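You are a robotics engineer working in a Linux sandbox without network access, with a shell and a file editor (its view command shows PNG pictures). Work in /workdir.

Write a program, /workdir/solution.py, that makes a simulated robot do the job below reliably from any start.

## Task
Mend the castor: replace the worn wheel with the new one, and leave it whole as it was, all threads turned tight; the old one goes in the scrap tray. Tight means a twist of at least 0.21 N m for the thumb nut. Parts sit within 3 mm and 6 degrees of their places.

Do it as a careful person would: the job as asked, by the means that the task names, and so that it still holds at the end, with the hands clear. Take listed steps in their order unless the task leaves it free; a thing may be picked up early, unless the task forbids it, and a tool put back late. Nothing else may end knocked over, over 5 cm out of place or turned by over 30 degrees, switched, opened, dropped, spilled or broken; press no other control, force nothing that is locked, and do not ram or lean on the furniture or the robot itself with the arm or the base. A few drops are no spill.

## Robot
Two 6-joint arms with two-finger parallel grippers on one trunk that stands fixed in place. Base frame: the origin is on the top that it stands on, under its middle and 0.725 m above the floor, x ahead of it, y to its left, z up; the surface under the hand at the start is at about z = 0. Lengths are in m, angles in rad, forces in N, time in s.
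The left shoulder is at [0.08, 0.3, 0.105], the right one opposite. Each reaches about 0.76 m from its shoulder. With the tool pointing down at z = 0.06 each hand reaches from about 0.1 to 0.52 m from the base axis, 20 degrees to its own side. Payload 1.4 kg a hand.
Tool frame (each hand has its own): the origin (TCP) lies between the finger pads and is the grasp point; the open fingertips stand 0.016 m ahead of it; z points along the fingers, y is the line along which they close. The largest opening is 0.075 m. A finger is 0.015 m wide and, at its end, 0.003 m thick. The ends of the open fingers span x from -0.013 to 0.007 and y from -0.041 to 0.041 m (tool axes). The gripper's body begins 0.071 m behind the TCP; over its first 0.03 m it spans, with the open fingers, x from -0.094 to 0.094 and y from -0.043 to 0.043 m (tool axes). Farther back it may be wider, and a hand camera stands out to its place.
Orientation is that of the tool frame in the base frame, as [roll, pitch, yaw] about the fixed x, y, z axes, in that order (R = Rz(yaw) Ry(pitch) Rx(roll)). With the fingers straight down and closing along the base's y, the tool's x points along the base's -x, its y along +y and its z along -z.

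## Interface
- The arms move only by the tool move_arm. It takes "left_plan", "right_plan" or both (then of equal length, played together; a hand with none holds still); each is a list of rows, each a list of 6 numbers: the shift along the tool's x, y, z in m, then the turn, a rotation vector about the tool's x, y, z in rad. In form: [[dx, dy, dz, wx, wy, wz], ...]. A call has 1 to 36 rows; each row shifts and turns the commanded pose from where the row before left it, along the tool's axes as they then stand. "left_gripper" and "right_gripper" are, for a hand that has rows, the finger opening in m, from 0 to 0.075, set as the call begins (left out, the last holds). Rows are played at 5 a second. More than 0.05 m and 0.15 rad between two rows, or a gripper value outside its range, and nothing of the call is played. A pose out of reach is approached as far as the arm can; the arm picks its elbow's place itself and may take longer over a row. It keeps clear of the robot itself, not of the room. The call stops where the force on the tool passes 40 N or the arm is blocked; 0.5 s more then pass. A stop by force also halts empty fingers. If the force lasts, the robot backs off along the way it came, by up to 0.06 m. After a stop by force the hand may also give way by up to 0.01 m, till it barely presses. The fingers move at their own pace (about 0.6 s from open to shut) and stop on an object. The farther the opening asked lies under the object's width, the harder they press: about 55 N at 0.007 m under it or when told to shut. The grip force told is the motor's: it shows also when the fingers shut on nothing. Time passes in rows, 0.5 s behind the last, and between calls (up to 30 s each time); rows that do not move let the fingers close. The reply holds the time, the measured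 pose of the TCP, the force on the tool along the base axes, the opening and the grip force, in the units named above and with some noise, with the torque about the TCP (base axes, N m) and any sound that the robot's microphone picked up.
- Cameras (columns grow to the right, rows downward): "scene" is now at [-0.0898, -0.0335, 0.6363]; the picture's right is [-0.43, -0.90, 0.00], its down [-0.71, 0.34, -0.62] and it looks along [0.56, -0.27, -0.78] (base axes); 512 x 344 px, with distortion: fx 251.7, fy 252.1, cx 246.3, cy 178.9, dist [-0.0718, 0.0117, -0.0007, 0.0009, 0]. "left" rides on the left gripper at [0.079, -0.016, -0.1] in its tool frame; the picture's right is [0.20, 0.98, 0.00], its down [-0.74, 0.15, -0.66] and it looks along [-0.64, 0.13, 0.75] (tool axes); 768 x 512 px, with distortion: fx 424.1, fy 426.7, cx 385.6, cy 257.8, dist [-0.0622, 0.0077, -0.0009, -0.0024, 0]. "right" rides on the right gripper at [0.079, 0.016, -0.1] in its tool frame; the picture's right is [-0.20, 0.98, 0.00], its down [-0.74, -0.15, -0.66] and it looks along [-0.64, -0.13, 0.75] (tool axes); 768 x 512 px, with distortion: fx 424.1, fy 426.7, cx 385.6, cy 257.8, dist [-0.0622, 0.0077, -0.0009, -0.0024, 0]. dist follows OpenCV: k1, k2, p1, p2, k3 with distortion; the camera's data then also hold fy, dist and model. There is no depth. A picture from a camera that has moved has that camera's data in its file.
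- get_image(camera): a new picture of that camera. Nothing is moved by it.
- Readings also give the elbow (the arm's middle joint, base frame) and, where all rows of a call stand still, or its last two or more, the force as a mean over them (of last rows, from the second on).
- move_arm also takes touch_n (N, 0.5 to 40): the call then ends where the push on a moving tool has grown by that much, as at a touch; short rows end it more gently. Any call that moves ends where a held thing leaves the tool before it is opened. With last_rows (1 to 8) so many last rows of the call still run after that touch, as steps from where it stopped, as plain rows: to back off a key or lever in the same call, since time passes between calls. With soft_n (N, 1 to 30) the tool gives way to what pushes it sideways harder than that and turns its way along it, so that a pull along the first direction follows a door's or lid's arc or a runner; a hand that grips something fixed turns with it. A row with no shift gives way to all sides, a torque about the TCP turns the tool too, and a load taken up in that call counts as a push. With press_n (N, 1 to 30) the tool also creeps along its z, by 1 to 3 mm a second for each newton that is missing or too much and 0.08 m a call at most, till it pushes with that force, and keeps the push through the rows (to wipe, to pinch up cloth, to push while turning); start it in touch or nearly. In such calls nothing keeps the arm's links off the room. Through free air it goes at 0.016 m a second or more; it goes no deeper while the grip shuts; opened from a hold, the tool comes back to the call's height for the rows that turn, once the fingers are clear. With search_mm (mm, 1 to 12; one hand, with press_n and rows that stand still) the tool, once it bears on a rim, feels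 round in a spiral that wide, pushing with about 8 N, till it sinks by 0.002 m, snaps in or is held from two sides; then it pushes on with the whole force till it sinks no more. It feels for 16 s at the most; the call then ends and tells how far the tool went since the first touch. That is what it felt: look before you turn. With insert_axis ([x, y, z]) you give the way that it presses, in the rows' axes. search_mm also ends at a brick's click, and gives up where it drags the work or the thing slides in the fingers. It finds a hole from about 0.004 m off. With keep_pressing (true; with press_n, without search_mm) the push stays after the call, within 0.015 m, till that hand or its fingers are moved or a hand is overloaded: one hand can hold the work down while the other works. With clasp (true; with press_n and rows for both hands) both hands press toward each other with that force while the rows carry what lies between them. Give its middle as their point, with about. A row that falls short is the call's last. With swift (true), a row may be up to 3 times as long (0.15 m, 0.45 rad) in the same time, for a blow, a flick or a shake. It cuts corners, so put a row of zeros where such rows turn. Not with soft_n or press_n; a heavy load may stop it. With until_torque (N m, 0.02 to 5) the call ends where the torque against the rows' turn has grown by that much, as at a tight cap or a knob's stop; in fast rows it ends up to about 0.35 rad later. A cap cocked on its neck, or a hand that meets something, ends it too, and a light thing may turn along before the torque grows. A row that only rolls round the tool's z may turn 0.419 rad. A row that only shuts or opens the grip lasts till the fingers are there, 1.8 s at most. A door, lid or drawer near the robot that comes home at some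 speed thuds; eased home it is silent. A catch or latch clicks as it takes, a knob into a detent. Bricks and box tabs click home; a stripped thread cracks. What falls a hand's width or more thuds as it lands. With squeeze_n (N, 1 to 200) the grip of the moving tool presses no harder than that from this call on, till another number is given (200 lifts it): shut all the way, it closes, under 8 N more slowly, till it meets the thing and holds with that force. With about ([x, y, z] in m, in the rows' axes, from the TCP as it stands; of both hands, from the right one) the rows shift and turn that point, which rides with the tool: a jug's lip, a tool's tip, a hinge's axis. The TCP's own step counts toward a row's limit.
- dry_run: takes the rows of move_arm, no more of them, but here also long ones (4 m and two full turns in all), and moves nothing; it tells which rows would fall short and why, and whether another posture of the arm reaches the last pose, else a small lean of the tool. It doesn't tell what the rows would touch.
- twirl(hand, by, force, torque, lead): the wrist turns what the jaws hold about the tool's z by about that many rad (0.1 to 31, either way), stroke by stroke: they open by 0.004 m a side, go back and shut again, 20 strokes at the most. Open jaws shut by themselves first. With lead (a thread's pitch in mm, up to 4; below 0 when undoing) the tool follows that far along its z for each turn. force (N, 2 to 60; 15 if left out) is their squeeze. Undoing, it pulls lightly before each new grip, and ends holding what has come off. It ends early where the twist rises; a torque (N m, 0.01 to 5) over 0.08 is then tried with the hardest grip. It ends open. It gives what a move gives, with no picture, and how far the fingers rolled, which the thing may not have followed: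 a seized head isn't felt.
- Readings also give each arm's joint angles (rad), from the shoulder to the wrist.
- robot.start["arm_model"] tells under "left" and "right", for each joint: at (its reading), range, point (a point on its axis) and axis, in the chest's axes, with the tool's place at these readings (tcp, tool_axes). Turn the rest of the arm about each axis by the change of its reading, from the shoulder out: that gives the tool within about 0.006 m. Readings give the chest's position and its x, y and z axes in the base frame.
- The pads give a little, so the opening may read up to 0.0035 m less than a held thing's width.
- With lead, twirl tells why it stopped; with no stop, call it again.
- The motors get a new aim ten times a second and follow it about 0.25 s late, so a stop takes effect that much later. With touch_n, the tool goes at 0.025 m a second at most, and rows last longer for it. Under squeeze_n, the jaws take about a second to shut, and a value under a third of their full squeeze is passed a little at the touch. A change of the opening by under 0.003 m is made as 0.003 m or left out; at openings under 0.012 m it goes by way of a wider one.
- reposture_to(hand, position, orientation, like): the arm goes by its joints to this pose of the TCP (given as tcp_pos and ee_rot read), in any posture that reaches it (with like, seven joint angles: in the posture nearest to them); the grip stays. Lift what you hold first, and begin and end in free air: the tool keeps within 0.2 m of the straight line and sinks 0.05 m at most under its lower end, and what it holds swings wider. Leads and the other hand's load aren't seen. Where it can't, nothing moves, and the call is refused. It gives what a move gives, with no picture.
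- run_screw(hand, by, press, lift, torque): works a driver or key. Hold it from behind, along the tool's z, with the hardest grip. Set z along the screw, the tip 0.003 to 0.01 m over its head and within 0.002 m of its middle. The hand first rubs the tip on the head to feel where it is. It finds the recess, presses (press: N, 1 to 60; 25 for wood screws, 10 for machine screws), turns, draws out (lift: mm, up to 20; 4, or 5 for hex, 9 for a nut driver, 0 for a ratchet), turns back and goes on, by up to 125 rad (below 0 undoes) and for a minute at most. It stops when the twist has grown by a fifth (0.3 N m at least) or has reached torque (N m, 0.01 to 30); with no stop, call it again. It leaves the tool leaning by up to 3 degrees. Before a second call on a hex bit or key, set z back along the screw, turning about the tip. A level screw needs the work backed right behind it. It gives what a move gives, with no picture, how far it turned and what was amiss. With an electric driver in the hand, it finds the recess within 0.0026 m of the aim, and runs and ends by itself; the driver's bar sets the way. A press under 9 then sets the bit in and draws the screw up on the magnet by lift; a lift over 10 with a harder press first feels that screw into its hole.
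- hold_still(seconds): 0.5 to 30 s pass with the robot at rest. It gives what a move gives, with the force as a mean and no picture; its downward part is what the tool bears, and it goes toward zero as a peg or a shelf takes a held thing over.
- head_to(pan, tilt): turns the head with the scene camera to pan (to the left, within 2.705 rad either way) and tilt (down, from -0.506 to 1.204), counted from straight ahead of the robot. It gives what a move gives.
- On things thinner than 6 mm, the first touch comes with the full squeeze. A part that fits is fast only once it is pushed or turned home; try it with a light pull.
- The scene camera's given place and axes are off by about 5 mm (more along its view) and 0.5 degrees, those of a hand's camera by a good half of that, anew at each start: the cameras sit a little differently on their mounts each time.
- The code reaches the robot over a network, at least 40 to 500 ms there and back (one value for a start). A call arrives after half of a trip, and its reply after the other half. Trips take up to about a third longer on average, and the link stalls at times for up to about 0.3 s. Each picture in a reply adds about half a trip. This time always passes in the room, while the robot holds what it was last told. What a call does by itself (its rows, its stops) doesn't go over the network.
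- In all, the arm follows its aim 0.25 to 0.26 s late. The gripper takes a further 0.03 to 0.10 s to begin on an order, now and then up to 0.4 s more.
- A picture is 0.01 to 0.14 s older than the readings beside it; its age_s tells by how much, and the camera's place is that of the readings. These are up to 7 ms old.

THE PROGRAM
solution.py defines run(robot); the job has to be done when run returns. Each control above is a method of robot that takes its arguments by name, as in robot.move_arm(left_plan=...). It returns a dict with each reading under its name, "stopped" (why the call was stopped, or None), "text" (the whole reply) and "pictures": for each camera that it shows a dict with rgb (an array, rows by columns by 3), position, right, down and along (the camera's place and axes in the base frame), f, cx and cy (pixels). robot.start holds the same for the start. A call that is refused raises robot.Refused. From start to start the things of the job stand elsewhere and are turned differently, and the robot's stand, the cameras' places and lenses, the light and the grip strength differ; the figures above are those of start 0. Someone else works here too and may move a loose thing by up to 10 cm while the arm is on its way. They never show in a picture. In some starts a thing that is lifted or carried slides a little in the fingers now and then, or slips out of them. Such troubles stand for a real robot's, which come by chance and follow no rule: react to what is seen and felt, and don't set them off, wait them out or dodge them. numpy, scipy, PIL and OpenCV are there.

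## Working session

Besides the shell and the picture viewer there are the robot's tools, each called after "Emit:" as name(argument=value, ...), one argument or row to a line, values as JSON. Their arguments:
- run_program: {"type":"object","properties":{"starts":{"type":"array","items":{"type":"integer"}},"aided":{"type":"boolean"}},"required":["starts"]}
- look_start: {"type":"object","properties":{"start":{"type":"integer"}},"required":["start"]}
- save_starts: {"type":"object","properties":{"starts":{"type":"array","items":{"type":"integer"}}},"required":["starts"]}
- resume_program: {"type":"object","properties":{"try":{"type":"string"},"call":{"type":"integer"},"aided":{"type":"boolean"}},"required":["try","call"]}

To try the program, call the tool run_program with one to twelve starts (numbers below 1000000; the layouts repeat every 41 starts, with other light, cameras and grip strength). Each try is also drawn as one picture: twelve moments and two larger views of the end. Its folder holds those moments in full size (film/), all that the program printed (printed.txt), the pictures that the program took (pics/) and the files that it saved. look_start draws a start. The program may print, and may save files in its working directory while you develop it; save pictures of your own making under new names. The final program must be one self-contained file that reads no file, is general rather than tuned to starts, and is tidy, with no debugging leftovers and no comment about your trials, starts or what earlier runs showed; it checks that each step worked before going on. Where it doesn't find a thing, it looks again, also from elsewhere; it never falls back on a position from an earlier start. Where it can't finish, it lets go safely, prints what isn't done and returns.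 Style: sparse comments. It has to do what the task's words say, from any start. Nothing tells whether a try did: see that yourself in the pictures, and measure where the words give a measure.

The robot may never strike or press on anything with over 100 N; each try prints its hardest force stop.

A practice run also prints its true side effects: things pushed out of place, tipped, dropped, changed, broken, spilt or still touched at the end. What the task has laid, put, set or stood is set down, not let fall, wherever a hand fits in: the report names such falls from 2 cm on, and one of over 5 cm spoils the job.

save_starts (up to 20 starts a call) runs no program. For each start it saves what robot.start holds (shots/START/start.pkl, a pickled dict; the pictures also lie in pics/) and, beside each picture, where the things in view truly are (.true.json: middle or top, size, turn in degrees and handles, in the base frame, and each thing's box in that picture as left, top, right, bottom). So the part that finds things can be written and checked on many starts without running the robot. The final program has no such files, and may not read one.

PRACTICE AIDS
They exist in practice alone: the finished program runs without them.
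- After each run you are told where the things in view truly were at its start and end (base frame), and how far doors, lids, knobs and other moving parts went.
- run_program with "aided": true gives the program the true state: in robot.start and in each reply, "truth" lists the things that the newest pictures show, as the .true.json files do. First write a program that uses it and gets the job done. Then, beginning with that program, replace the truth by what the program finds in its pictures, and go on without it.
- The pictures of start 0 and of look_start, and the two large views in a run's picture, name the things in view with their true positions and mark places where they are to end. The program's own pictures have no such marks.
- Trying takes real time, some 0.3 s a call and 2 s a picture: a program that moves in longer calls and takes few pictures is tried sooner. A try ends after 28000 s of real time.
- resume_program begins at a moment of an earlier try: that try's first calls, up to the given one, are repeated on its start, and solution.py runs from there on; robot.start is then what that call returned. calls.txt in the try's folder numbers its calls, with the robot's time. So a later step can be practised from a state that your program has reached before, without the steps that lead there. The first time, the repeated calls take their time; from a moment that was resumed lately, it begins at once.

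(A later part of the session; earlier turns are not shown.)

```bash
cd /workdir; ls /tmp/bash_jobs.1000/b84b6991cdfc; cat /tmp/bash_jobs.1000/b84b6991cdfc/rc 2>/dev/null; wc -l /tmp/a0.txt /tmp/a1.txt; tail -70 /tmp/a0.txt; cat dev/t63.py
```

```text
pid
stderr
stdout
waiter
  2 /tmp/a0.txt
  7 /tmp/a1.txt
  9 total
065_start164 0.68/100 [-31.07  -0.17] 0.17
053_start151 0.72/108 [-32.47  -0.16] 0.23
# tray: true hand views, scene views, and views without the tray
import sys,re,json,os
mode,half=sys.argv[1],int(sys.argv[2]); sys.argv=sys.argv[:1]
exec(open('/workdir/dev/w.py').read().split("if __name__")[0].replace("/workdir/sol/","/workdir/%s/"%os.environ.get('SOL','sol')))
np.set_printoptions(suppress=True,precision=2,linewidth=160)
tray=J.tray; TRUE=np.array([.01,-.335,.0086])
def off(): return (apply(inv(J.castor),tray.pose[:3,3])-TRUE)[:2]*1e3
def warm(pic):
    tray.warm=0; tray.rating(pic,tray.fit); return tray.warm
if mode=='true':
    W=[]
    for run,k,s,h in pickle.load(open('dev/trayitems.pkl','rb'))[half::2]:
        d,pic,scr=dump(run,k); tray.pose=J.castor@pose(p=TRUE+[.01,.005,0]); r=J.locate(View(pic,d['T'],scr),tray); W.append((r,warm(pic)))
        if r<.75 or np.hypot(*off())>8: print(run,k,'%.2f'%r,off(),'%.2f'%W[-1][1])
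    print(np.percentile(W,[0,2,10,50,90,98,100],axis=0).T)
if mode=='scene':
    W=[]
    for f,c in pickle.load(open('dev/scenes.pkl','rb'))[::-1][half::2]:
        pic=Picture(dict(json.load(open(f)),rgb=cv2.imread(f[:-4]+'png')[:,:,::-1]))
        for p in J.parts: p.seated=p is not J.new; p.pose=None
        tray.pose=None; v=J.measure_castor(pic); r=J.search(v,tray)
        if not r: print(f[5:17],'not found'); continue
        W.append((r,warm(pic)))
        if np.hypot(*off())>15: print(f[5:17],'%.2f/%d'%(r,tray.fit.hits),off(),'%.2f'%W[-1][1],flush=True)
    print(len(W),np.percentile(W,[0,2,10,50,90,98,100],axis=0).T)
if mode=='false':
    rng=np.random.default_rng(0); fs=sorted(glob.glob('runs/06[05]_start*/p*.pkl')+glob.glob('runs/05[89]_start*/p00*.pkl')); rng.shuffle(fs); n=0
    for f in fs[half::2]:
        d,pic,scr=dump(f.split('/')[1].replace('start',''),int(f[-7:-4]))
        if d['load'] or inv(d['T'])[2,3]<.24: continue
        n+=1; tray.pose=None; r=J.search(View(pic,d['T'],scr),tray)
        if r and np.hypot(*off())>15: print(f[5:],'%.2f/%d'%(r,tray.fit.hits),off(),'%.2f'%warm(pic),flush=True)
        if n>=90: break
    print(n)
```

```bash
cd /workdir; wc -l sol/*; diff -r sol sol_v10
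```

```text
  383 sol/a.py
  262 sol/b.py
  226 sol/c.py
  244 sol/d.py
  774 sol/e.py
 1889 total
diff -r sol/a.py sol_v10/a.py
144,148d143
<     def colours(self, points):
<         """Red, green and blue at these points; the border's where they are out of view."""
<         u, v = np.clip(self.project(points), 0, self.size - 1).astype(int).T
<         return self.rgb[v, u].T.astype(float)
< 
diff -r sol/b.py sol_v10/b.py
119,121c119,120
<     A fit's rating must pass likely to be followed, and certain to be believed after a search.
<     Where a berth is given, the thing's middle lies at least that far outside the fork."""
<     likely, certain, sides, berth = 0.45, 0.55, 1, None
---
>     A fit's rating must pass likely to be followed, and certain to be believed after a search."""
>     likely, certain, sides = 0.45, 0.55, 1
159,168d157
<     likely, certain, berth = 0.55, 0.7, 0.07
< 
<     def rating(self, pic, fit):
<         """Its floor is warmer in colour than the mat around it, and less so than the wood."""
<         rim = self.shape.edges[:, :3] * [1, 1, 0]
<         r, _, b = pic.colours(apply(fit.pose, np.vstack([0.75 * rim, 1.15 * rim, 1.4 * rim])))
<         floor, around = np.split((r - b) / (r + b + 10), [len(rim)])
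<         self.warm = np.median(floor) - np.percentile(around, 10)  # DEV
<         return fit.score * (0.07 < np.median(floor) - np.percentile(around, 10) < 0.33)
< 
205c194
<     likely, certain, sides, berth, steepest = 0.35, 0.62, 3, 0, 180
---
>     likely, certain, sides, steepest = 0.35, 0.62, 3, 180
232c221,223
<         r, g, b = pic.colours(apply(fit.pose, 0.7 * self.shape.edges[:, :3] + 0.3 * self.middle))
---
>         inside = pic.project(apply(fit.pose, 0.7 * self.shape.edges[:, :3] + 0.3 * self.middle))
>         u, v = np.clip(inside, 0, pic.size - 1).astype(int).T
>         r, g, b = pic.rgb[v, u].T
diff -r sol/d.py sol_v10/d.py
166c166
<         if thing.berth is not None:
---
>         if isinstance(thing, SmallPart):
178c178
<                 and (thing.berth is None or not self.fork.holds(self.castor, [point], thing.berth)))
---
>                 and not (small and self.fork.holds(self.castor, [point], 0)))
```

```bash
cd /workdir; cat sol/b.py | sed -n 100,262p; ps aux | grep t63 | head
```

```text
    s.block([-60, -70, -90], [9, 70, -57])
    return s


@lru_cache
def hand_points(gap):
    """Points over the hand's outside, for keeping it clear of things."""
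    z = np.arange(15.5, -71, -6.5)
    far = np.interp(-z, [-15.5, 4, 15, 26, 35, 41, 45, 50], [-7, -20, -30, -40, -50, -60, -70, -95])
    thick = np.interp(-z, [-15.5, 13, 49], [3, 7, 23])
    fingers = [(x, side * (gap * 500 + y), h) for h, f, t in zip(z, far, thick) for side in (-1, 1)
               for x in np.linspace(f, 7, 3 + int(-f / 14)) for y in (0, t)]
    body = [(x, y, -71) for x in np.linspace(-94, 100, 20) for y in np.linspace(-48, 48, 10)]
    return np.array(fingers + body) / 1e3


class Thing:
    """Something that lies on the table. turns: the turns about its axis that look different.

    A fit's rating must pass likely to be followed, and certain to be believed after a search.
    Where a berth is given, the thing's middle lies at least that far outside the fork."""
    likely, certain, sides, berth = 0.45, 0.55, 1, None

    def __init__(self, name, shape, radius, height, turns=(0,)):
        self.name, self.shape, self.turns = name, shape, np.array(turns) * DEG
        self.radius, self.height = radius / 1e3, height / 1e3
        self.middle = Z * self.height / 2
        self.pose, self.seated = None, False
        self.fit = None  # DEV

    def depth(self, T):
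        """How far it reaches below its middle."""
        return self.radius * np.sin(tilt(T)) + self.height / 2 * np.cos(tilt(T))

    def foot(self, T):
        return apply(T, self.middle) - Z * self.depth(T)

    def resting(self, R):
        """Its pose in this attitude, over the ground under its middle."""
        return pose(R, Z * self.depth(R) - R @ self.middle)

    def stances(self):
        """Groups of ways it may lie, likeliest first, each with the heights it may lie at."""
        return [([pose(rot(Z * turn)) for turn in self.turns], [0])]

    def slack(self, T):
        return 0.02, 0.02, 0.003, 0.03, 0.03, 0.2

    def settled(self, T):
        return T

    def rating(self, pic, fit):
        return fit.score

    def askew(self, T):
        return False


class Tray(Thing):
    likely, certain, berth = 0.55, 0.7, 0.07

    def rating(self, pic, fit):
        """Its floor is warmer in colour than the mat around it, and less so than the wood."""
        rim = self.shape.edges[:, :3] * [1, 1, 0]
        r, _, b = pic.colours(apply(fit.pose, np.vstack([0.75 * rim, 1.15 * rim, 1.4 * rim])))
        floor, around = np.split((r - b) / (r + b + 10), [len(rim)])
        self.warm = np.median(floor) - np.percentile(around, 10)  # DEV
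        return fit.score * (0.07 < np.median(floor) - np.percentile(around, 10) < 0.33)

    def slack(self, T):
        return 0.02, 0.02, 0.002, 0.01, 0.01, 0.2

    def settled(self, T):
        return standing([*T[:2, 3], BOARD], bearing(T[:3, 1]))


class Part(Thing):
    """A part of the castor. tips: how high over its underside the fingertips grip it."""
    asides = [0]

    def __init__(self, name, shape, radius, height, width, seat, tips, squeeze, turns=(0,)):
        super().__init__(name, shape, radius, height, turns)
        self.width, self.tips, self.squeeze = width / 1e3, tips / 1e3, squeeze
        self.seat = np.array(seat) / 1e3
        self.free = 0.1187 if seat[1] < -80 else 0.1276
        self.entry = 0.093 if seat[2] < 90 else 0.1187 if seat[1] else self.free
        self.gap = self.width + 0.016
        self.seated, self.proud = True, 0
        self.offset = self.gripped = self.lean = None
        self.lifted = False

    def hold(self, lean, pads=None):
        """The part's pose in the tool's frame, for a grip that leans outward about the closing line."""
        R = rot(Z * np.pi / 2) @ rot(-Y * lean) @ DOWN
        if pads is None:
            pads = Z * (self.tips + 0.005 + 0.0064 * abs(np.sin(lean)))
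        return inv(pose(R, pads - R @ PADS))

    def hover(self, T):
        """How far the fingertips must rise from the grip to be clear of it."""
        return 2 * self.depth(T) - self.tips + 0.012


class SmallPart(Part):
    """A round part that may land any way up, and on top of other things."""
    likely, certain, sides, berth, steepest = 0.35, 0.62, 3, 0, 180

    def tipped(self, *angles):
        return [self.resting(rot(Z * heading) @ rot(X * angle * DEG)) for angle in angles if angle <= self.steepest
                for heading in np.linspace(0, 2 * np.pi, max(1, round(12 * np.sin(angle * DEG))), False)]

    def stances(self):
        return [(self.tipped(0, 180), [0]), (self.tipped(90), [0]),
                (self.tipped(0, 30, 60, 90, 120, 150, 180), [0, 0.024, 0.045, 0.066, 0.104])]

    def slack(self, T):
        tipping = 0.2 if self.askew(T) else 0.03
        return 0.02, 0.02, 0.008 if self.foot(T)[2] > 0.018 else 0.003, tipping, tipping, 0.2

    def rating(self, pic, fit):
        return fit.least

    def askew(self, T):
        return T[2, 2] < np.cos(15 * DEG) or self.foot(T)[2] > 0.018

    def hold_askew(self, T, lean):
        """The grip on it as it lies at T, for a hand that leans so far from the upright."""
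        return self.hold(lean - roll(T), apply(inv(T), self.foot(T) + Z * max(self.depth(T), 0.0095)))


class Cap(SmallPart):
    def rating(self, pic, fit):
        r, g, b = pic.colours(apply(fit.pose, 0.7 * self.shape.edges[:, :3] + 0.3 * self.middle))
        yellow = (b < 0.6 * g) & (g > 0.45 * r)
        deeper_than_wood = (b < 0.26 * g).mean() > 0.1
        return (fit.least + (0.2 if deeper_than_wood else -0.05)) * (yellow.mean() > 0.4)


class Plate(Part):
    """Where there is no room to grip its middle, it is first moved by one end."""
    asides = [0, -0.03, 0.03, -0.048, 0.048]

    def rating(self, pic, fit):
        return min(fit.score, fit.least + 0.2)


class Wheel(Part):
    likely = 0.58

    def __init__(self, name):
        super().__init__(name, wheel_shape(), 62, 44, 36, (0, 0, 37), 32, 45)

    def depth(self, T):
        return self.height / 2

    def stances(self):
        tilts = [rot(rot(Z * a) @ X * 14 * DEG) for a in np.arange(8) * np.pi / 4]
        return super().stances() + [([self.resting(R) for R in tilts], [0])]

    def slack(self, T):
        return 0.02, 0.02, 0.005, 0.15, 0.15, 0.2


agent    17108  0.0  0.0   4320  2688 ?        S    20:49   0:00 grep t63
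```

```bash
cd /workdir; cat sol/d.py
```

```text
# ---------------------------------------------------------------- seeing

class View:
    """A picture with the transform from the base frame to its camera, and what blocks the sight."""

    def __init__(self, pic, T, screens):
        self.pic, self.T, self.screens = pic, T, screens


class Bench:
    """What is known about the things and the hands, kept up to date by looking."""

    def __init__(self, robot):
        self.robot, self.now = robot, robot.start
        self.arms = self.left, self.right = Arm(self, 'left'), Arm(self, 'right')
        self.fork, self.castor = fork_shape(), None
        nut = bush_shape(4.15, (14.8, 4, 14), (9, 0, 4))
        self.cap = Cap('cap', cap_shape(), 9, 15, 18, (0, 0, 119), 1.5, 25)
        self.axle_nut = SmallPart('axle nut', nut, 15, 14, 29.5, (0, 0, 104), 3.5, 28)
        self.rear_nut = SmallPart('rear nut', nut, 15, 14, 29.5, (0, -88, 104), 3.5, 28)
        self.plate = Plate('side plate', plate_shape(), 62, 10, 34, (0, -44, 94), 1.5, 40, range(0, 180, 12))
        self.spacer = SmallPart('spacer', bush_shape(6.35, (11, 0, 12.1)), 11, 12, 22, (0, 0, 81), 2, 25)
        self.spacer.steepest = 90
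        self.worn, self.new = Wheel('worn wheel'), Wheel('new wheel')
        self.new.seated = False
        self.tray = Tray('scrap tray', tray_shape(), 100, 28, range(0, 90, 10))
        self.parts = [self.cap, self.axle_nut, self.rear_nut, self.plate, self.spacer, self.worn, self.new]

    def assembly(self, without=None):
        shape = Shape()
        shape.add(self.fork, np.zeros(3))
        for part in self.parts:
            if part.seated and part is not without:
                shape.add(part.shape, part.seat + Z * part.proud)
        return shape

    def lying(self, without=None):
        return [t for t in [self.tray, *self.parts] if t.pose is not None and t is not without]

    def obstacles(self, without=None):
        return [(self.assembly(without), self.castor)] + [(t.shape, t.pose) for t in self.lying(without)]

    def on_board(self, point):
        """How far this place lies inside the board's edge."""
        x, y, _ = apply(inv(self.castor), point).T
        return np.minimum(0.115 - abs(x - 0.02), 0.46 - abs(y))

    def ground(self, point):
        return np.array([point[0], point[1], BOARD if self.on_board(point) > 0 else 0])

    def picture(self, camera):
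        return Picture(self.robot.get_image(camera=camera)['pictures'][camera])

    def measure_mount(self, arm, pic):
        """Find the hand camera's place on the hand by the outline of the open fingers."""
        shape, told = finger_outline(0.075), inv(pic.pose) @ arm.reading()
        starts = slide(pic, shape, told, [], np.zeros(3), 50, scales=(0.92, 0.96, 1, 1.04, 1.08))
        slack = [0.004] * 3 + [0.003] * 3
        fit = max((refine(pic, shape, S, [], np.zeros(3), slack, told) for _, S in starts),
                  key=lambda f: f.hits)
        arm.mount = fit.pose
        return fit.score > 0.5

    def measure_castor(self, pic):
        """Find the castor in a scene picture, starting from what is yellow like its cap."""
        r, g, b = cv2.GaussianBlur(pic.rgb.astype(np.float32), (0, 0), 1).transpose(2, 0, 1)
        yellow = (np.minimum(0.8 * r, g) - b) / (r + g + 60)
        yellow -= cv2.GaussianBlur(yellow, (0, 0), 5)
        rows, columns = np.nonzero(yellow == cv2.dilate(yellow, np.ones((9, 9))))
        shape, centre, spots, starts = self.assembly(), np.array([0, -0.04, 0.08]), [], []
        for k in np.argsort(-yellow[rows, columns])[:60]:
            ray = pic.pose[:3, :3] @ pic.ray((columns[k], rows[k]))
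            point = pic.pose[:3, 3] + ray * (0.127 - pic.pose[2, 3]) / min(ray[2], -0.01)
            if 0.1 < point[0] < 0.45 and abs(point[1]) < 0.4:
                spots.append(point * [1, 1, 0])
        for point in spots[:4]:
            for heading in np.arange(0, 360, 8) * DEG:
                T = inv(pic.pose) @ standing(point, heading)
                starts += slide(pic, shape, T, [], centre, 6)[:1]
        slack, axes = [0.01, 0.01, 0.002, 0.005, 0.005, 0.1], pic.pose[:3, :3].T
        fits = [refine(pic, shape, S, [], centre, slack, axes=axes, widest=2.5)
                for _, S in sorted(starts, key=lambda s: -s[0])[:4]]
        fit = max(fits, key=lambda f: f.hits, default=None)
        if fit:
            turned = (fit.pose @ twist(np.r_[0, 0, 0, 0, 0, a * DEG], centre) for a in np.arange(-7, 7.1, 0.7))
            fit = max((refine(pic, shape, S, [], centre, slack, axes=axes, widest=4) for S in turned),
                      key=lambda f: f.hits)
        if fit and fit.score > 0.45:
            T = pic.pose @ fit.pose
            self.castor = standing(apply(T, Z * 0.08) * [1, 1, 0], bearing(T[:3, 1]))
            return View(pic, fit.pose @ inv(self.castor), [])

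    def look(self, arm, without=None):
        """Take a hand picture; measure the held part, and the hand's place by the castor."""
        pic, hand = self.picture(arm.name), hand_shape(arm.sense('finger_gap'))
        screens = [(hand, arm.mount, 0.0015)]
        if arm.load:
            self.measure_load(arm, pic, [(hand, arm.mount, 0.0006)])
            screens.append((arm.load.shape, arm.mount @ arm.load.offset, 0.002))
        self.measure_hand(arm, pic, screens, self.assembly(without))
        return View(pic, arm.mount @ inv(arm.at()), screens)

    def measure_load(self, arm, pic, screens):
        """Measure the held part. It stays near where it was gripped, unless it is clearly elsewhere.

        A small part shows no depth: it is taken to move sideways while it stands, along its axis once lifted."""
        part = arm.load
        up, middle = unit(part.gripped[:3, 2] * [1, 0, 1]), apply(part.gripped, part.middle) * [1, 0, 1]
        squared = np.array([-Y, np.cross(Y, up), up]).T
        T = arm.mount @ pose(squared, middle - squared @ part.middle)
        axes, slack = T[:3, :3], np.array([0.0004, 0.0004, 0.0004, 0.03, 0.01, 0.01])
        fit = refine(pic, part.shape, T, screens, part.middle, slack, widest=2.5)
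        if part.radius > 0.03:
            counts, freedom = (14, 12, 12), (15, 15, 6)
        else:
            counts, freedom = ((8, 12, 4), (1, 15, 6)) if part.lifted else ((8, 1, 4), (15, 1, 6))
        spans = [FIXED, *zip((0.001, 0.001, 0.0012 / part.radius), counts), FIXED, FIXED]
        slack[1:4] *= freedom
        for start in scan(pic, part.shape, T, screens, part.middle, axes, spans):
            other = refine(pic, part.shape, start, screens, part.middle, slack, T, axes, 2.5)
            if other.hits > 1.15 * fit.hits + 3:
                fit = other
                part.gripped = inv(arm.mount) @ fit.pose
        part.offset = inv(arm.mount) @ fit.pose
        part.fit = fit  # DEV

    def measure_hand(self, arm, pic, screens, shape):
        T, centre, fits = arm.mount @ inv(arm.at()) @ self.castor, (0, -0.04, 0.08), []
        if arm.seen_at is not None:
            slack = [0.004] * 3 + [0.015] * 3
            fits.append(refine(pic, shape, T, screens, centre, slack))
            if fits[0].score < 0.7:
                starts = slide(pic, shape, T, screens, centre, 24, np.arange(-2, 3) * DEG)
                others = [refine(pic, shape, S, screens, centre, slack, T) for _, S in starts]
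                fits += [f for f in others if f.score > 0.68 and f.hits > 1.15 * fits[0].hits]
        if not fits or fits[-1].score < 0.55 and len(visible(pic, shape, T, screens)) > 300:
            reach = 50 if fits else 110
            starts = slide(pic, shape, T, screens, centre, reach, np.arange(-8, 9, 2) * DEG, (0.93, 1, 1.07))
            fits += [refine(pic, shape, S, screens, centre, [0.01] * 3 + [0.1] * 3) for _, S in starts]
        fit = arm.fit = max(fits, key=lambda f: f.hits, default=Fit(T, None))
        if fit.score > 0.5 and fit.hits > 40:
            camera = self.castor @ inv(fit.pose)
            seen = camera @ arm.mount
            G = np.kron(np.eye(2), camera[:3, :3])
            G[:3, 3:] = np.cross(np.eye(3), seen[:3, 3] - apply(self.castor, centre)) @ camera[:3, :3]
            doubt = 4 + (250 / fit.hits) ** 2
            arm.learn(seen, doubt * G @ fit.cov @ G.T + np.diag([5e-5] * 3 + [5e-4] * 3) ** 2)

    def screens(self, view, thing):
        return view.screens + [(shape, view.T @ T, 0.001) for shape, T in self.obstacles(thing)]

    def best_fit(self, view, thing, starts, widths=(6,)):
        """The best fit from these pairs of start and prior, if it is good enough."""
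        screens = self.screens(view, thing)

        def fitted(start, prior, widest):
            return prior, refine(view.pic, thing.shape, start, screens, thing.middle, thing.slack(prior),
                                 view.T @ prior, view.T[:3, :3], widest)

        fits = [fitted(view.T @ start, prior, w) for (start, prior), w in product(starts, widths)]
        for prior, fit in sorted(fits, key=lambda f: -f[1].merit)[:1]:
            sight = unit(apply(fit.pose, thing.middle))
            fits += [fitted(moved(fit.pose, sight * d), prior, 2.5) for d in (-0.007, -0.003, 0, 0.003, 0.007)]
        good = [f for _, f in fits if f.hits > 0.2 * thing.shape.seen(f.pose)[2].sum()
                and thing.rating(view.pic, f) > min(0.45, thing.likely)]
        if thing.berth is not None:
            good = [f for f in good if self.vacant(thing, apply(inv(view.T) @ f.pose, thing.middle))]
        return max(good, key=lambda f: f.merit, default=None)

    def vacant(self, thing, point):
        """Whether a thing may be here: on the table, short of the leaflet, and not where a look-alike is."""
        x, y, _ = apply(inv(self.castor), point)
        small = isinstance(thing, SmallPart)
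        alike = [p for p in self.parts if p not in (thing, self.plate) and (small or type(p) is type(thing))]
        places = [apply(self.castor, p.seat) if p.seated else apply(p.pose, p.middle) for p in alike
                  if p.seated or p.pose is not None]
        return (x < 0.19 and abs(y) < 0.55 and all(apart(point, p) > 0.014 for p in places)
                and (thing.berth is None or not self.fork.holds(self.castor, [point], thing.berth)))

    def match(self, view, thing, guesses, reach):
        screens, eye, starts = self.screens(view, thing), inv(view.T)[:3, 3], []
        for guess in guesses:
            middle = apply(guess, thing.middle)
            for merit, S in slide(view.pic, thing.shape, view.T @ guess, screens, thing.middle, reach,
                                  sides=thing.sides):
                ray = apply(inv(view.T) @ S, thing.middle) - eye
                level = eye + ray * (middle[2] - eye[2]) / ray[2]
                starts.append((merit, level, moved(guess, eye + ray - middle), moved(guess, level - middle)))
        starts = (s[2:] for s in sorted(starts, key=lambda s: -s[0]) if self.vacant(thing, s[1]))
        return self.best_fit(view, thing, list(islice(starts, 8 + len(guesses) // 50)))

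    def locate(self, view, thing):
        """Measure a lying thing at or near the place where it is expected. Gives the rating, or 0."""
        T = view.T @ thing.pose
        step = 4 * np.linalg.norm(T[:3, 3]) / view.pic.f[0]
        spans = [(step, 12), (step, 12), (0.003, 2), FIXED, FIXED, (0.03, 2 * (len(thing.turns) > 1))]
        around = scan(view.pic, thing.shape, T, self.screens(view, thing), thing.middle, view.T[:3, :3], spans)
        fit, *others = (self.best_fit(view, thing, [(inv(view.T) @ S, thing.pose) for S in starts], (2.5, 6))
                        for starts in ([T], around))
        if isinstance(thing, SmallPart):
            foot = thing.foot(thing.pose)
            others += [self.match(view, thing, [moved(S, foot) for S in stances], 40)
                       for stances, _ in thing.stances()[:3 if thing.askew(thing.pose) else 2]]
        for other in filter(None, others):
            if not fit or other.merit > 1.2 * fit.merit and other.score > min(fit.score - 0.03, 0.8):
                fit = other
        if fit and thing is self.cap:
            ends = [inv(view.T) @ fit.pose @ twist(np.r_[0, 0, 0, np.pi, 0, 0], Z * z) for z in (0.006, 0.0075)]
            other = self.best_fit(view, thing, [(S, S) for S in ends], (2.5, 6))
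            fit = other if other and other.merit > 1.03 * fit.merit else fit
        rating = thing.rating(view.pic, fit) if fit else 0
        if rating < thing.likely:
            return 0
        thing.pose = thing.settled(inv(view.T) @ fit.pose)
        thing.fit = fit  # DEV
        return rating

    def spots(self, view, thing, step, height):
        """Places all over the view where a thing could lie: on the table, or at this height on another."""
        eye, obstacles = inv(view.T), self.obstacles(thing)
        for uv in product(*(np.arange(step / 2, size, step) for size in view.pic.size)):
            ray = eye[:3, :3] @ view.pic.ray(uv)
            point = eye[:3, 3] + ray * (height + thing.middle[2] - eye[2, 3]) / min(ray[2], -0.01)
            x, y, _ = apply(inv(self.castor), point)
            if -0.3 < x < 0.2 and abs(y) < 0.6 and apart(point, eye[:3, 3]) < 3 * eye[2, 3]:
                if not height:
                    yield self.ground(point)
                elif any(shape.holds(T, [point - thing.middle], 0.018) for shape, T in obstacles):
                    yield point - thing.middle

    def search(self, view, thing):
        """Look for a thing all over this view. Gives the best fit's rating, or 0."""
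        step, rating = 32 if isinstance(thing, Wheel) and view.pic.size[0] < 600 else 80, 0
        for stances, heights in thing.stances():
            spots = [spot for height in heights for spot in self.spots(view, thing, step, height)]
            fit = self.match(view, thing, [moved(S, p) for p in spots for S in stances], step // 2 + 6)
            if fit and thing.rating(view.pic, fit) > rating:
                thing.pose, rating = thing.settled(inv(view.T) @ fit.pose), thing.rating(view.pic, fit)
                thing.fit = fit  # DEV
            if rating > 0.7:
                break
        return rating
```

```bash
cd /workdir; sed -n 1,400p sol/e.py
```

```text
# ---------------------------------------------------------------- the job

HIGH = 0.148
SWING = 105
CLIMB = 0.00125 * 2 * SWING / 360
THREAD = 0.0072
TIGHT = 0.45
YAWS = 0, 30, -30, 60, -60, 72, -72, 90, -90
LEANS = -34 * DEG, 39 * DEG


def left_over(offset):
    """The roll that a part keeps when the hand leans as far as it may to set it upright."""
    needed = np.arctan2(offset[2, 1], -offset[2, 2])
    return np.clip(needed, *LEANS) - needed


class Job(Bench):
    def __init__(self, robot):
        super().__init__(robot)
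        self.nuts = self.rear_nut, self.axle_nut
        self.busy = None
        self.blocked, self.failed = [], []
        self.steps = self.programme(self.scrap, self.worn)

    def programme(self, step, wheel):
        """Take the castor apart, do this step with its wheel, and build it up with the new one."""
        stack = self.spacer, self.plate, *self.nuts, self.cap
        return ([(self.remove, p) for p in stack[::-1]] + [(step, wheel)]
                + [(self.gather, p) for p in stack if p is not self.plate]
                + [(self.install, p) for p in (self.new, *stack)] + [(self.check, self.worn)])

    # ---- moving about

    def raised(self, arm, T):
        """This pose, high enough for the hand and its load to pass over the castor."""
        hang = 0.016
        if arm.load:
            hang = arm.load.tips + 0.016 + 0.15 * arm.load.radius
        return arm.leaning(moved(T, Z * max(0, HIGH + hang - T[2, 3])))

    def travel(self, arm, goal, gap=None):
        if self.busy not in (None, arm):
            self.rest(self.busy)
        self.busy, arm.descent, here = arm, [], arm.at()
        if apart(here[:3, 3], goal[:3, 3]) > 0.025 or np.linalg.norm(log((inv(here) @ goal)[:3, :3])) > 0.6:
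            top = self.raised(arm, here)
            if top[2, 3] > here[2, 3] + 0.004:
                low = moved(here, Z * min(0.03, top[2, 3] - here[2, 3]))
                arm.must(arm.go(arm.leaning(low), top, step=0.025))
            if here[:3, 2] @ goal[:3, 2] < np.cos(45 * DEG):
                arm.must(arm.go(arm.overlook(top[:3, 3], 0.01)))
            arm.must(arm.go(self.raised(arm, goal), gap=gap))
        arm.must(arm.go(goal, step=0.02, gap=gap))

    def rest(self, arm):
        shoulder = arm.pivots[0]
        self.busy = arm
        self.travel(arm, arm.overlook(shoulder * [1, 1.15, 0] + 0.16 * X, 0.17))
        self.busy = None

    def clear(self, arm, T, gap, margin, without=None):
        """Whether hand and wrist keep off the robot, the leaflet, the board's edge and all things."""
        hand, wrist = hand_points(gap), apply(T, [(-0.043, 0, -z) for z in (0.12, 0.16, 0.2, 0.24)])
        points, as_read = apply(T, hand), apply(arm.forward(arm.solve(T))[0], hand)
        lowest = points[points[:, 2] < 0.007]
        leaflet = np.interp(margin, (-0.002, 0.002, 0.005), (0.2, 0.18, 0.145))
        return (apart(points, 0).min() > 0.064 + np.clip(margin, -0.003, 0.007)
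                and all(apart(wrist, a.pivots[0]).min() > 0.17 for a in self.arms if a is not arm)
                and not self.assembly().holds(self.castor, wrist, 0.05)
                and not self.assembly().holds(self.castor, arm.wrist_motor(T), 0.038)
                and all(apart(as_read, a.pivots[0]).min() > 0.076 + 2 * np.clip(margin, -0.003, 0.007)
                        for a in self.arms)
                and (apply(inv(self.castor), points) @ [1, 0, -0.36]).max() < leaflet
                and (self.on_board(apply(T, PADS)) > 0 or (self.on_board(lowest) < -margin).all())
                and not any(shape.holds(place, points, margin) for shape, place in self.obstacles(without)))

    # ---- finding

    def survey(self):
        for arm in self.arms:
            pic = Picture(self.robot.start['pictures'][arm.name])
            for _ in range(3):
                if self.measure_mount(arm, pic):
                    break
                self.rest(arm)
                pic = self.picture(arm.name)
            else:
                raise Trouble(f'the {arm.name} camera does not show the fingers')
        for arm in self.arms:
            self.rest(arm)
        for pan, down in ((0, 1.0), (-0.4, 1.0), (0.4, 1.0), (0, 0.7)):
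            self.now = self.robot.head_to(pan=pan, tilt=down)
            view = self.measure_castor(self.picture('scene'))
            if view:
                break
        else:
            raise Trouble('the castor was not found')
        self.search(view, self.new)
        self.search(view, self.tray)
        for arm, thing in ((self.left, self.new), (self.right, self.tray)):
            hidden = arm.at()[:3, 3]
            self.calibrate(arm)
            self.find(thing, hidden)

    def calibrate(self, arm):
        target = apply(self.castor, (0, -0.03, 0.08))
        target -= 0.03 * unit((target - arm.pivots[0]) * [1, 1, 0])
        good = 0
        for yaw, distance in ((0, 0.14), (-50, 0.12), (50, 0.12), (0, 0.11), (-25, 0.15), (25, 0.15)):
            self.travel(arm, arm.overlook(target, distance if good else max(distance, 0.14), yaw * DEG))
            self.look(arm)
            good += arm.fit.score > 0.5
            if good == 3:
                return
        raise Trouble(f'the {arm.name} camera does not show the castor')

    def inspect(self, point, yaw=0):
        """A view of this place on the table, from the nearer hand."""
        arm = next((a for a in self.arms if a.load), None)
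        arm = arm or min(self.arms, key=lambda a: apart(a.pivots[0], point))
        out = (point - arm.pivots[0]) * [1, 1, 0]
        target = arm.pivots[0] * [1, 1, 0] + unit(out) * np.clip(np.linalg.norm(out) - 0.03, 0.16, 0.45)
        self.travel(arm, self.raised(arm, arm.overlook(target, 0.18, yaw * DEG)))
        return self.look(arm)

    def seek(self, thing, hint=None):
        """Look for a thing where it was last seen, then all over the bench. Tells whether it was found."""
        if thing.pose is not None or hint is None:
            hint = (self.castor if thing.pose is None else thing.pose)[:3, 3]
        rows = (0.04, 0, 7), (-0.13, 0, 7), (-0.08, 80, 4), (-0.08, -80, 4)
        views = [(apply(self.castor, (x, y, 0)), yaw) for x, yaw, n in rows for y in np.linspace(-0.42, 0.42, n)]
        views = [v for v in views if apart(v[0], 0) > 0.15]
        views.sort(key=lambda v: apart(v[0], hint) + abs(v[1]) / 1e3)
        for place, yaw in [(hint, 0)] * (thing.pose is not None) + views:
            view = self.inspect(place, yaw)
            if thing.pose is not None and self.locate(view, thing) > thing.certain:
                return True
            if self.search(view, thing) > thing.likely:
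                if self.locate(self.inspect(thing.pose[:3, 3], yaw), thing) > thing.certain:
                    return True
            thing.pose = None
        return False

    def find(self, thing, hint=None):
        if not self.seek(thing, hint):
            raise Lost(f'the {thing.name} was not found')

    def follow(self, arm, part):
        """Look at a lying part again. False if it had to be searched for."""
        view = self.look(arm)
        if self.locate(view, part):
            return True
        if self.search(view, part) < part.certain:
            self.find(part)
        return False

    # ---- planning

    def seat(self, part, z=None):
        """The part's pose on its stud."""
        return self.castor @ pose(p=[*part.seat[:2], part.seat[2] + part.proud if z is None else z])

    def untried(self, G):
        return not any(apart(G[:3, 3], F[:3, 3]) < 0.012 and np.abs(G - F).max() < 0.12 for F in self.failed)

    def serves(self, arm, part, P, offset, rise, margin, spare=0.03):
        """Whether the hand fits around the part at P and can lift it from there."""
        G = P @ inv(offset)
        return (self.untried(G) and arm.reaches(G, moved(G, Z * rise), margin=spare)
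                and self.clear(arm, G, part.gap, margin, part))

    def facing(self, arm, part, P, offset, rise, margin, spare=0.03, yaws=YAWS):
        """P, turned about its own axis as far as the part's symmetry lets it, to suit the hand. Else None."""
        ahead = arm.azimuth(P[:3, 3]) - bearing(P[:3, 1])
        turns = ahead + np.array(yaws) * DEG
        if part is self.plate:
            turns = sorted((0, np.pi), key=lambda turn: abs(wrap(turn - ahead)))
        poses = (P @ pose(rot(Z * turn)) for turn in turns)
        return next((Q for Q in poses if self.serves(arm, part, Q, offset, rise, margin, spare)), None)

    def on_stud(self, arm, part, offset, spare):
        rise = part.free + 0.004 - part.seat[2] - part.proud
        return self.facing(arm, part, self.seat(part), offset, rise, -0.004, spare, [0])

    def in_tray(self, arm, offset):
        return self.facing(arm, self.worn, pose(p=self.tray.pose[:3, 3] + Z * 0.004), offset, 0.04, 0)

    def room(self, part, P, margin):
        """Whether the part can lie level and free at P."""
        points = apply(P, part.shape.edges[::4, :3])
        inside = self.on_board(points)
        return ((inside.min() > 0.012 or inside.max() < -0.02)
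                and apart(points, self.tray.pose[:3, 3]).min() > self.tray.radius
                and all(apart(P[:3, 3], place) > 0.08 for place in self.blocked)
                and not any(shape.holds(place, points, margin) for shape, place in self.obstacles(part)))

    def elbow_room(self, point):
        """How far a place is from being too near the robot to work at."""
        return min(apart(point, 0) - 0.13, *(apart(point, a.pivots[0]) - 0.19 for a in self.arms))

    def parking(self, arm, part, offset, room=0, ample=True):
        """A free place near the castor for a part that is held so; if ample, with room to right it. Else None."""
        spots = [self.ground(apply(self.castor, (x, y, 0))) for x in np.arange(-0.2, 0.1, 0.018)
                 for y in np.arange(-0.42, 0.43, 0.02)]
        spots = [p for p in spots if self.elbow_room(p) > room and apart(p, arm.pivots[0]) < 0.52]
        home, yaws, stance, grips = self.seat(part)[:3, 3], YAWS[:5], np.eye(4), [offset]
        gap = 0.014 if ample else 0.006
        if part.lean is not None:
            yaws, stance = YAWS, part.resting(rot(X * left_over(offset)))
            grips += [part.hold_askew(stance, lean) for lean in LEANS if ample]
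        spots.sort(key=lambda p: apart(p, home) + 0.3 * apart(p, arm.pivots[0])
                   - 4 * min(self.elbow_room(p), 0.04 + 1.5 * part.radius))
        for spot in spots:
            for yaw in yaws:
                Q = standing(spot, arm.azimuth(spot) + yaw * DEG) @ stance
                if self.room(part, Q, gap + 0.011) and all(self.serves(arm, part, Q, g, 0.04, gap) for g in grips):
                    return Q

    def plan(self, part):
        """The arm, grip and pose to take a part by: with the least lean that serves both ends of its way.

        Failing that, a lying part is taken in any way, to be put down and gripped anew. Else None."""
        start, crowded, part.lean = self.seat(part) if part.seated else part.pose, [], None
        if not part.seated and part.askew(start):
            return self.plan_righting(part)
        demands = [(True, 0.007, 0.14, 1.5 * part.radius), (True, 0.007, 0.14, 0), (True, 0.007, 0.04, 0),
                   (True, 0.002, 0.04, 0), (False, 0.007, 0, 0), (False, 0.002, 0, 0), (True, -0.002, 0.04, 0),
                   (False, -0.002, 0, 0)]
        for direct, margin, spare, room in demands:
            for aside, lean in product([0] if direct else part.asides, np.arange(0, 25 if room else 40, 3) * DEG):
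                for arm in sorted(self.arms, key=lambda a: apart(a.pivots[0], start[:3, 3])):
                    offset = part.hold(lean) @ pose(p=Y * aside)
                    on_stud = self.on_stud(arm, part, offset, spare)
                    end = self.in_tray(arm, offset) if part is self.worn else on_stud
                    if (arm, room) in crowded or direct and end is None:
                        continue
                    Q = on_stud if part.seated else self.facing(arm, part, start, offset, 0.035, margin)
                    if Q is None:
                        continue
                    to_park = not direct or part.seated and part is not self.worn
                    if to_park and self.parking(arm, part, offset, room) is None:
                        crowded.append((arm, room))
                    else:
                        return arm, offset, Q

    def plan_righting(self, part):
        """A grip on a part that lies askew, leaning against the way that it has to be turned."""
        P, grips, crowded = part.pose, [], []
        for arm in self.arms:
            turns = np.array([0, np.pi]) - np.arctan2(P[2, 0], P[2, 1])
            if tilt(P) < 15 * DEG:
                turns = np.arange(12) * np.pi / 6
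            for turn, lean in product(turns, np.linspace(*LEANS, 13)):
                Q = P @ pose(rot(Z * turn))
                yaw = wrap(bearing(Q[:3, 0]) + np.pi / 2 - arm.azimuth(Q[:3, 3]))
                cost = abs(left_over(part.hold_askew(Q, lean))) + 0.3 * abs(lean) + 0.03 * abs(yaw)
                grips.append((cost + 0.3 * apart(arm.pivots[0], Q[:3, 3]), arm, Q, lean))
        for margin, (_, arm, Q, lean) in product((0.005, 0, -0.002), sorted(grips, key=lambda g: g[0])):
            offset, part.lean = part.hold_askew(Q, lean), lean
            if crowded.count(arm) < 2 and self.serves(arm, part, Q, offset, 0.035, margin, 0.08):
                if self.parking(arm, part, offset) is not None:
                    return arm, offset, Q
                crowded.append(arm)

    def hindrance(self, part, point):
        """A measure of how much would be in the way of a grip at this place."""
        x, y, _ = apply(inv(self.castor), point)
        gaps = [np.hypot(x - 0.02, y - np.clip(y, -0.14, 0)) - 0.11, 0.12 - x, self.elbow_room(point) - 0.02,
                3 * (abs(self.on_board(point)) - 0.02)]
        gaps += [apart(point, t.pose[:3, 3]) - t.radius - 0.04 for t in self.lying(part)]
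        return np.exp(-np.array(gaps) / 0.04).sum()

    def ways_out(self, part):
        """Headings and lengths of the shifts that take a lying part to more open places, the best first."""
        middle, points = apply(part.pose, part.middle), apply(part.pose, part.shape.edges[::3, :3])
        obstacles, found = self.obstacles(part), []
        step_up = np.inf if self.on_board(middle) > 0 else max(0, self.on_board(points).max())
        for heading in np.arange(0, 360, 15) * DEG:
            for length in np.arange(0.01, 0.141, 0.01):
                way = rot(Z * heading) @ X * length
                if (self.on_board(points + way).max() > step_up + 0.002
                        or any(shape.holds(T, points + way, -0.002) for shape, T in obstacles)):
                    break
                found.append((self.hindrance(part, middle + way) / self.hindrance(part, middle), heading, length))
        return [f[1:] for f in sorted(found, key=lambda f: f[0] + 2 * f[2]) if f[0] < 0.85]

    def pushers(self, tip, heading):
        """Openings and poses of the hand that have a finger's end at this place, to push along the heading."""
        leans = [np.zeros(3)] + [rot(Z * a * DEG) @ X * b * DEG for b in (14, 28, 42) for a in range(0, 360, 45)]
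        for turn, lean, side in product((90, -90, 55, -55, 125, -125, 0, 180), leans, (0, 1, -1)):
            R = rot(lean) @ rot(Z * (heading + turn * DEG)) @ DOWN
            end = tip + Z * 0.006 * abs(R[2, 0])
            yield 0.075 if side else 0.006, pose(R, end - R @ (TIPS + side * 0.039 * Y))

    def passers(self, arms, gap, T, shifts, without=None):
        """The arms whose hand is free at T and at these shifts from there."""
        poses = [moved(T, shift) for shift in shifts]
        for S in poses:
            points = apply(S, hand_points(gap))
            if ((points[:, 2] < BOARD * (self.on_board(points) > -0.003) + 0.001).any()
                    or any(shape.holds(place, points, 0.001) for shape, place in self.obstacles(without))):
                return []
        return [a for a in arms if all(a.reaches(S) and self.clear(a, S, gap, 0.001, without) for S in poses)]

    def plan_shove(self, part):
        """An arm, opening, pose and shift by which one finger pushes a part to a more open place. Else None."""
        middle, points = apply(part.pose, part.middle), apply(part.pose, part.shape.edges[:, :3])
        arms, starts = sorted(self.arms, key=lambda a: apart(a.pivots[0], middle)), {}
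        for heading, length in self.ways_out(part):
            along, across, _ = rot(Z * heading).T
            tip = middle - along * (((middle - points) @ along).max() + 0.011)
            tip = min((tip + across * d for d in (-0.003, 0.003)), key=lambda p: self.hindrance(part, p))
            tip[2] = max(part.foot(part.pose)[2] + 0.004, BOARD * (self.on_board(tip) > -0.012) + 0.003)
            if tip[2] > points[:, 2].max() - 0.002:
                continue
            if heading not in starts:
                free = ((gap, T, self.passers(arms, gap, T, np.outer((0, 0.015, 0.03), Z)))
                        for gap, T in self.pushers(tip, heading) if self.untried(T))
                starts[heading] = list(islice((start for start in free if start[2]), 15))
            way = along * (length + 0.006)
            for gap, T, able in starts[heading]:
                for arm in self.passers(able, gap, T, np.outer((1, 0.75, 0.5, 0.25), way), part):
                    return arm, gap, T, way

    # ---- handling

    def alike(self, part, P, Q):
        """P, turned about its own axis as near to Q as the part's symmetry lets it."""
        turn = bearing((inv(P) @ Q)[:3, 0])
        return P @ pose(rot(Z * (np.round(turn / np.pi) * np.pi if part is self.plate else turn)))

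    def unmoved(self, part, Q):
        return apart(Q[:3, 3], part.pose[:3, 3]) < 0.012 and Q[:3, 2] @ part.pose[:3, 2] > np.cos(20 * DEG)

    def shove(self, part):
        """Push a lying part to a more open place. False if there is no way to."""
        planned = self.plan_shove(part)
        if planned is None:
            return False
        arm, gap, T, way = planned
        hover, middle = 2 * part.depth(part.pose) + 0.01, apply(part.pose, part.middle)
        self.travel(arm, arm.leaning(moved(T, Z * hover)), gap)
        self.locate(self.look(arm), part)
        shift = (apply(part.pose, part.middle) - middle) * [1, 1, 0]
        if np.linalg.norm(shift) < 0.012:
            self.failed.append(T)
            if arm.settle(moved(T, shift), 0.002):
                start = arm.at()
                arm.go(*(moved(start, way * share) for share in (0.33, 0.66, 1)), step=0.003, touch_n=18)
                pushed = (arm.at() - start)[:3, 3] @ unit(way) - 0.006
                part.pose = moved(part.pose, unit(way) * max(0, pushed))
                arm.go(moved(arm.at(), -0.004 * unit(way)))
            self.lift(arm, hover)
        self.find(part)
        return True

    def pick(self, part):
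        """Take hold of a part, on its stud or on the table."""
        self.failed = []
        if not part.seated and part.pose is None:
            self.find(part)
        for attempt in range(10):
            planned = self.plan(part)
            if not part.seated and (planned is None or attempt % 4 == 3) and self.shove(part):
                continue
            if planned is None:
                raise Trouble(f'no hand can get at the {part.name}')
            arm, offset, Q = planned
            self.travel(arm, arm.leaning(moved(Q @ inv(offset), Z * part.hover(Q))), part.gap)
            for rise in (0.006, 0) if part.seated else (0.006, 0, None):
                if part.seated:
                    self.look(arm)
                elif self.follow(arm, part) and self.unmoved(part, Q):
                    Q = self.alike(part, part.pose, Q)
                    offset = offset if part.lean is None else part.hold_askew(Q, part.lean)
                else:
                    self.failed.append(Q @ inv(offset))
                    break
                if rise is not None and not arm.settle(moved(Q @ inv(offset), Z * rise), 0.001 + rise / 4):
                    self.failed.append(Q @ inv(offset))
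                    break
            else:
                if not part.seated:
                    arm.grip(part, 6)
                if arm.grip(part, part.squeeze, -0.0002):
                    arm.load, part.pose, part.lifted, self.failed = part, None, False, []
                    part.offset = part.gripped = inv(arm.at()) @ Q
                    return arm
                arm.open(part.gap)
            if self.busy is arm:
                self.lift(arm, part.hover(Q))
        raise Trouble(f'the {part.name} could not be gripped')

    def lift(self, arm, height):
        start = arm.at()
        rises = np.linspace(0, height, int(abs(height) / 0.012) + 2)[1:]
        arm.go(*(arm.leaning(moved(start, Z * rise)) for rise in rises), step=0.005)

    def pull_off(self, arm):
```

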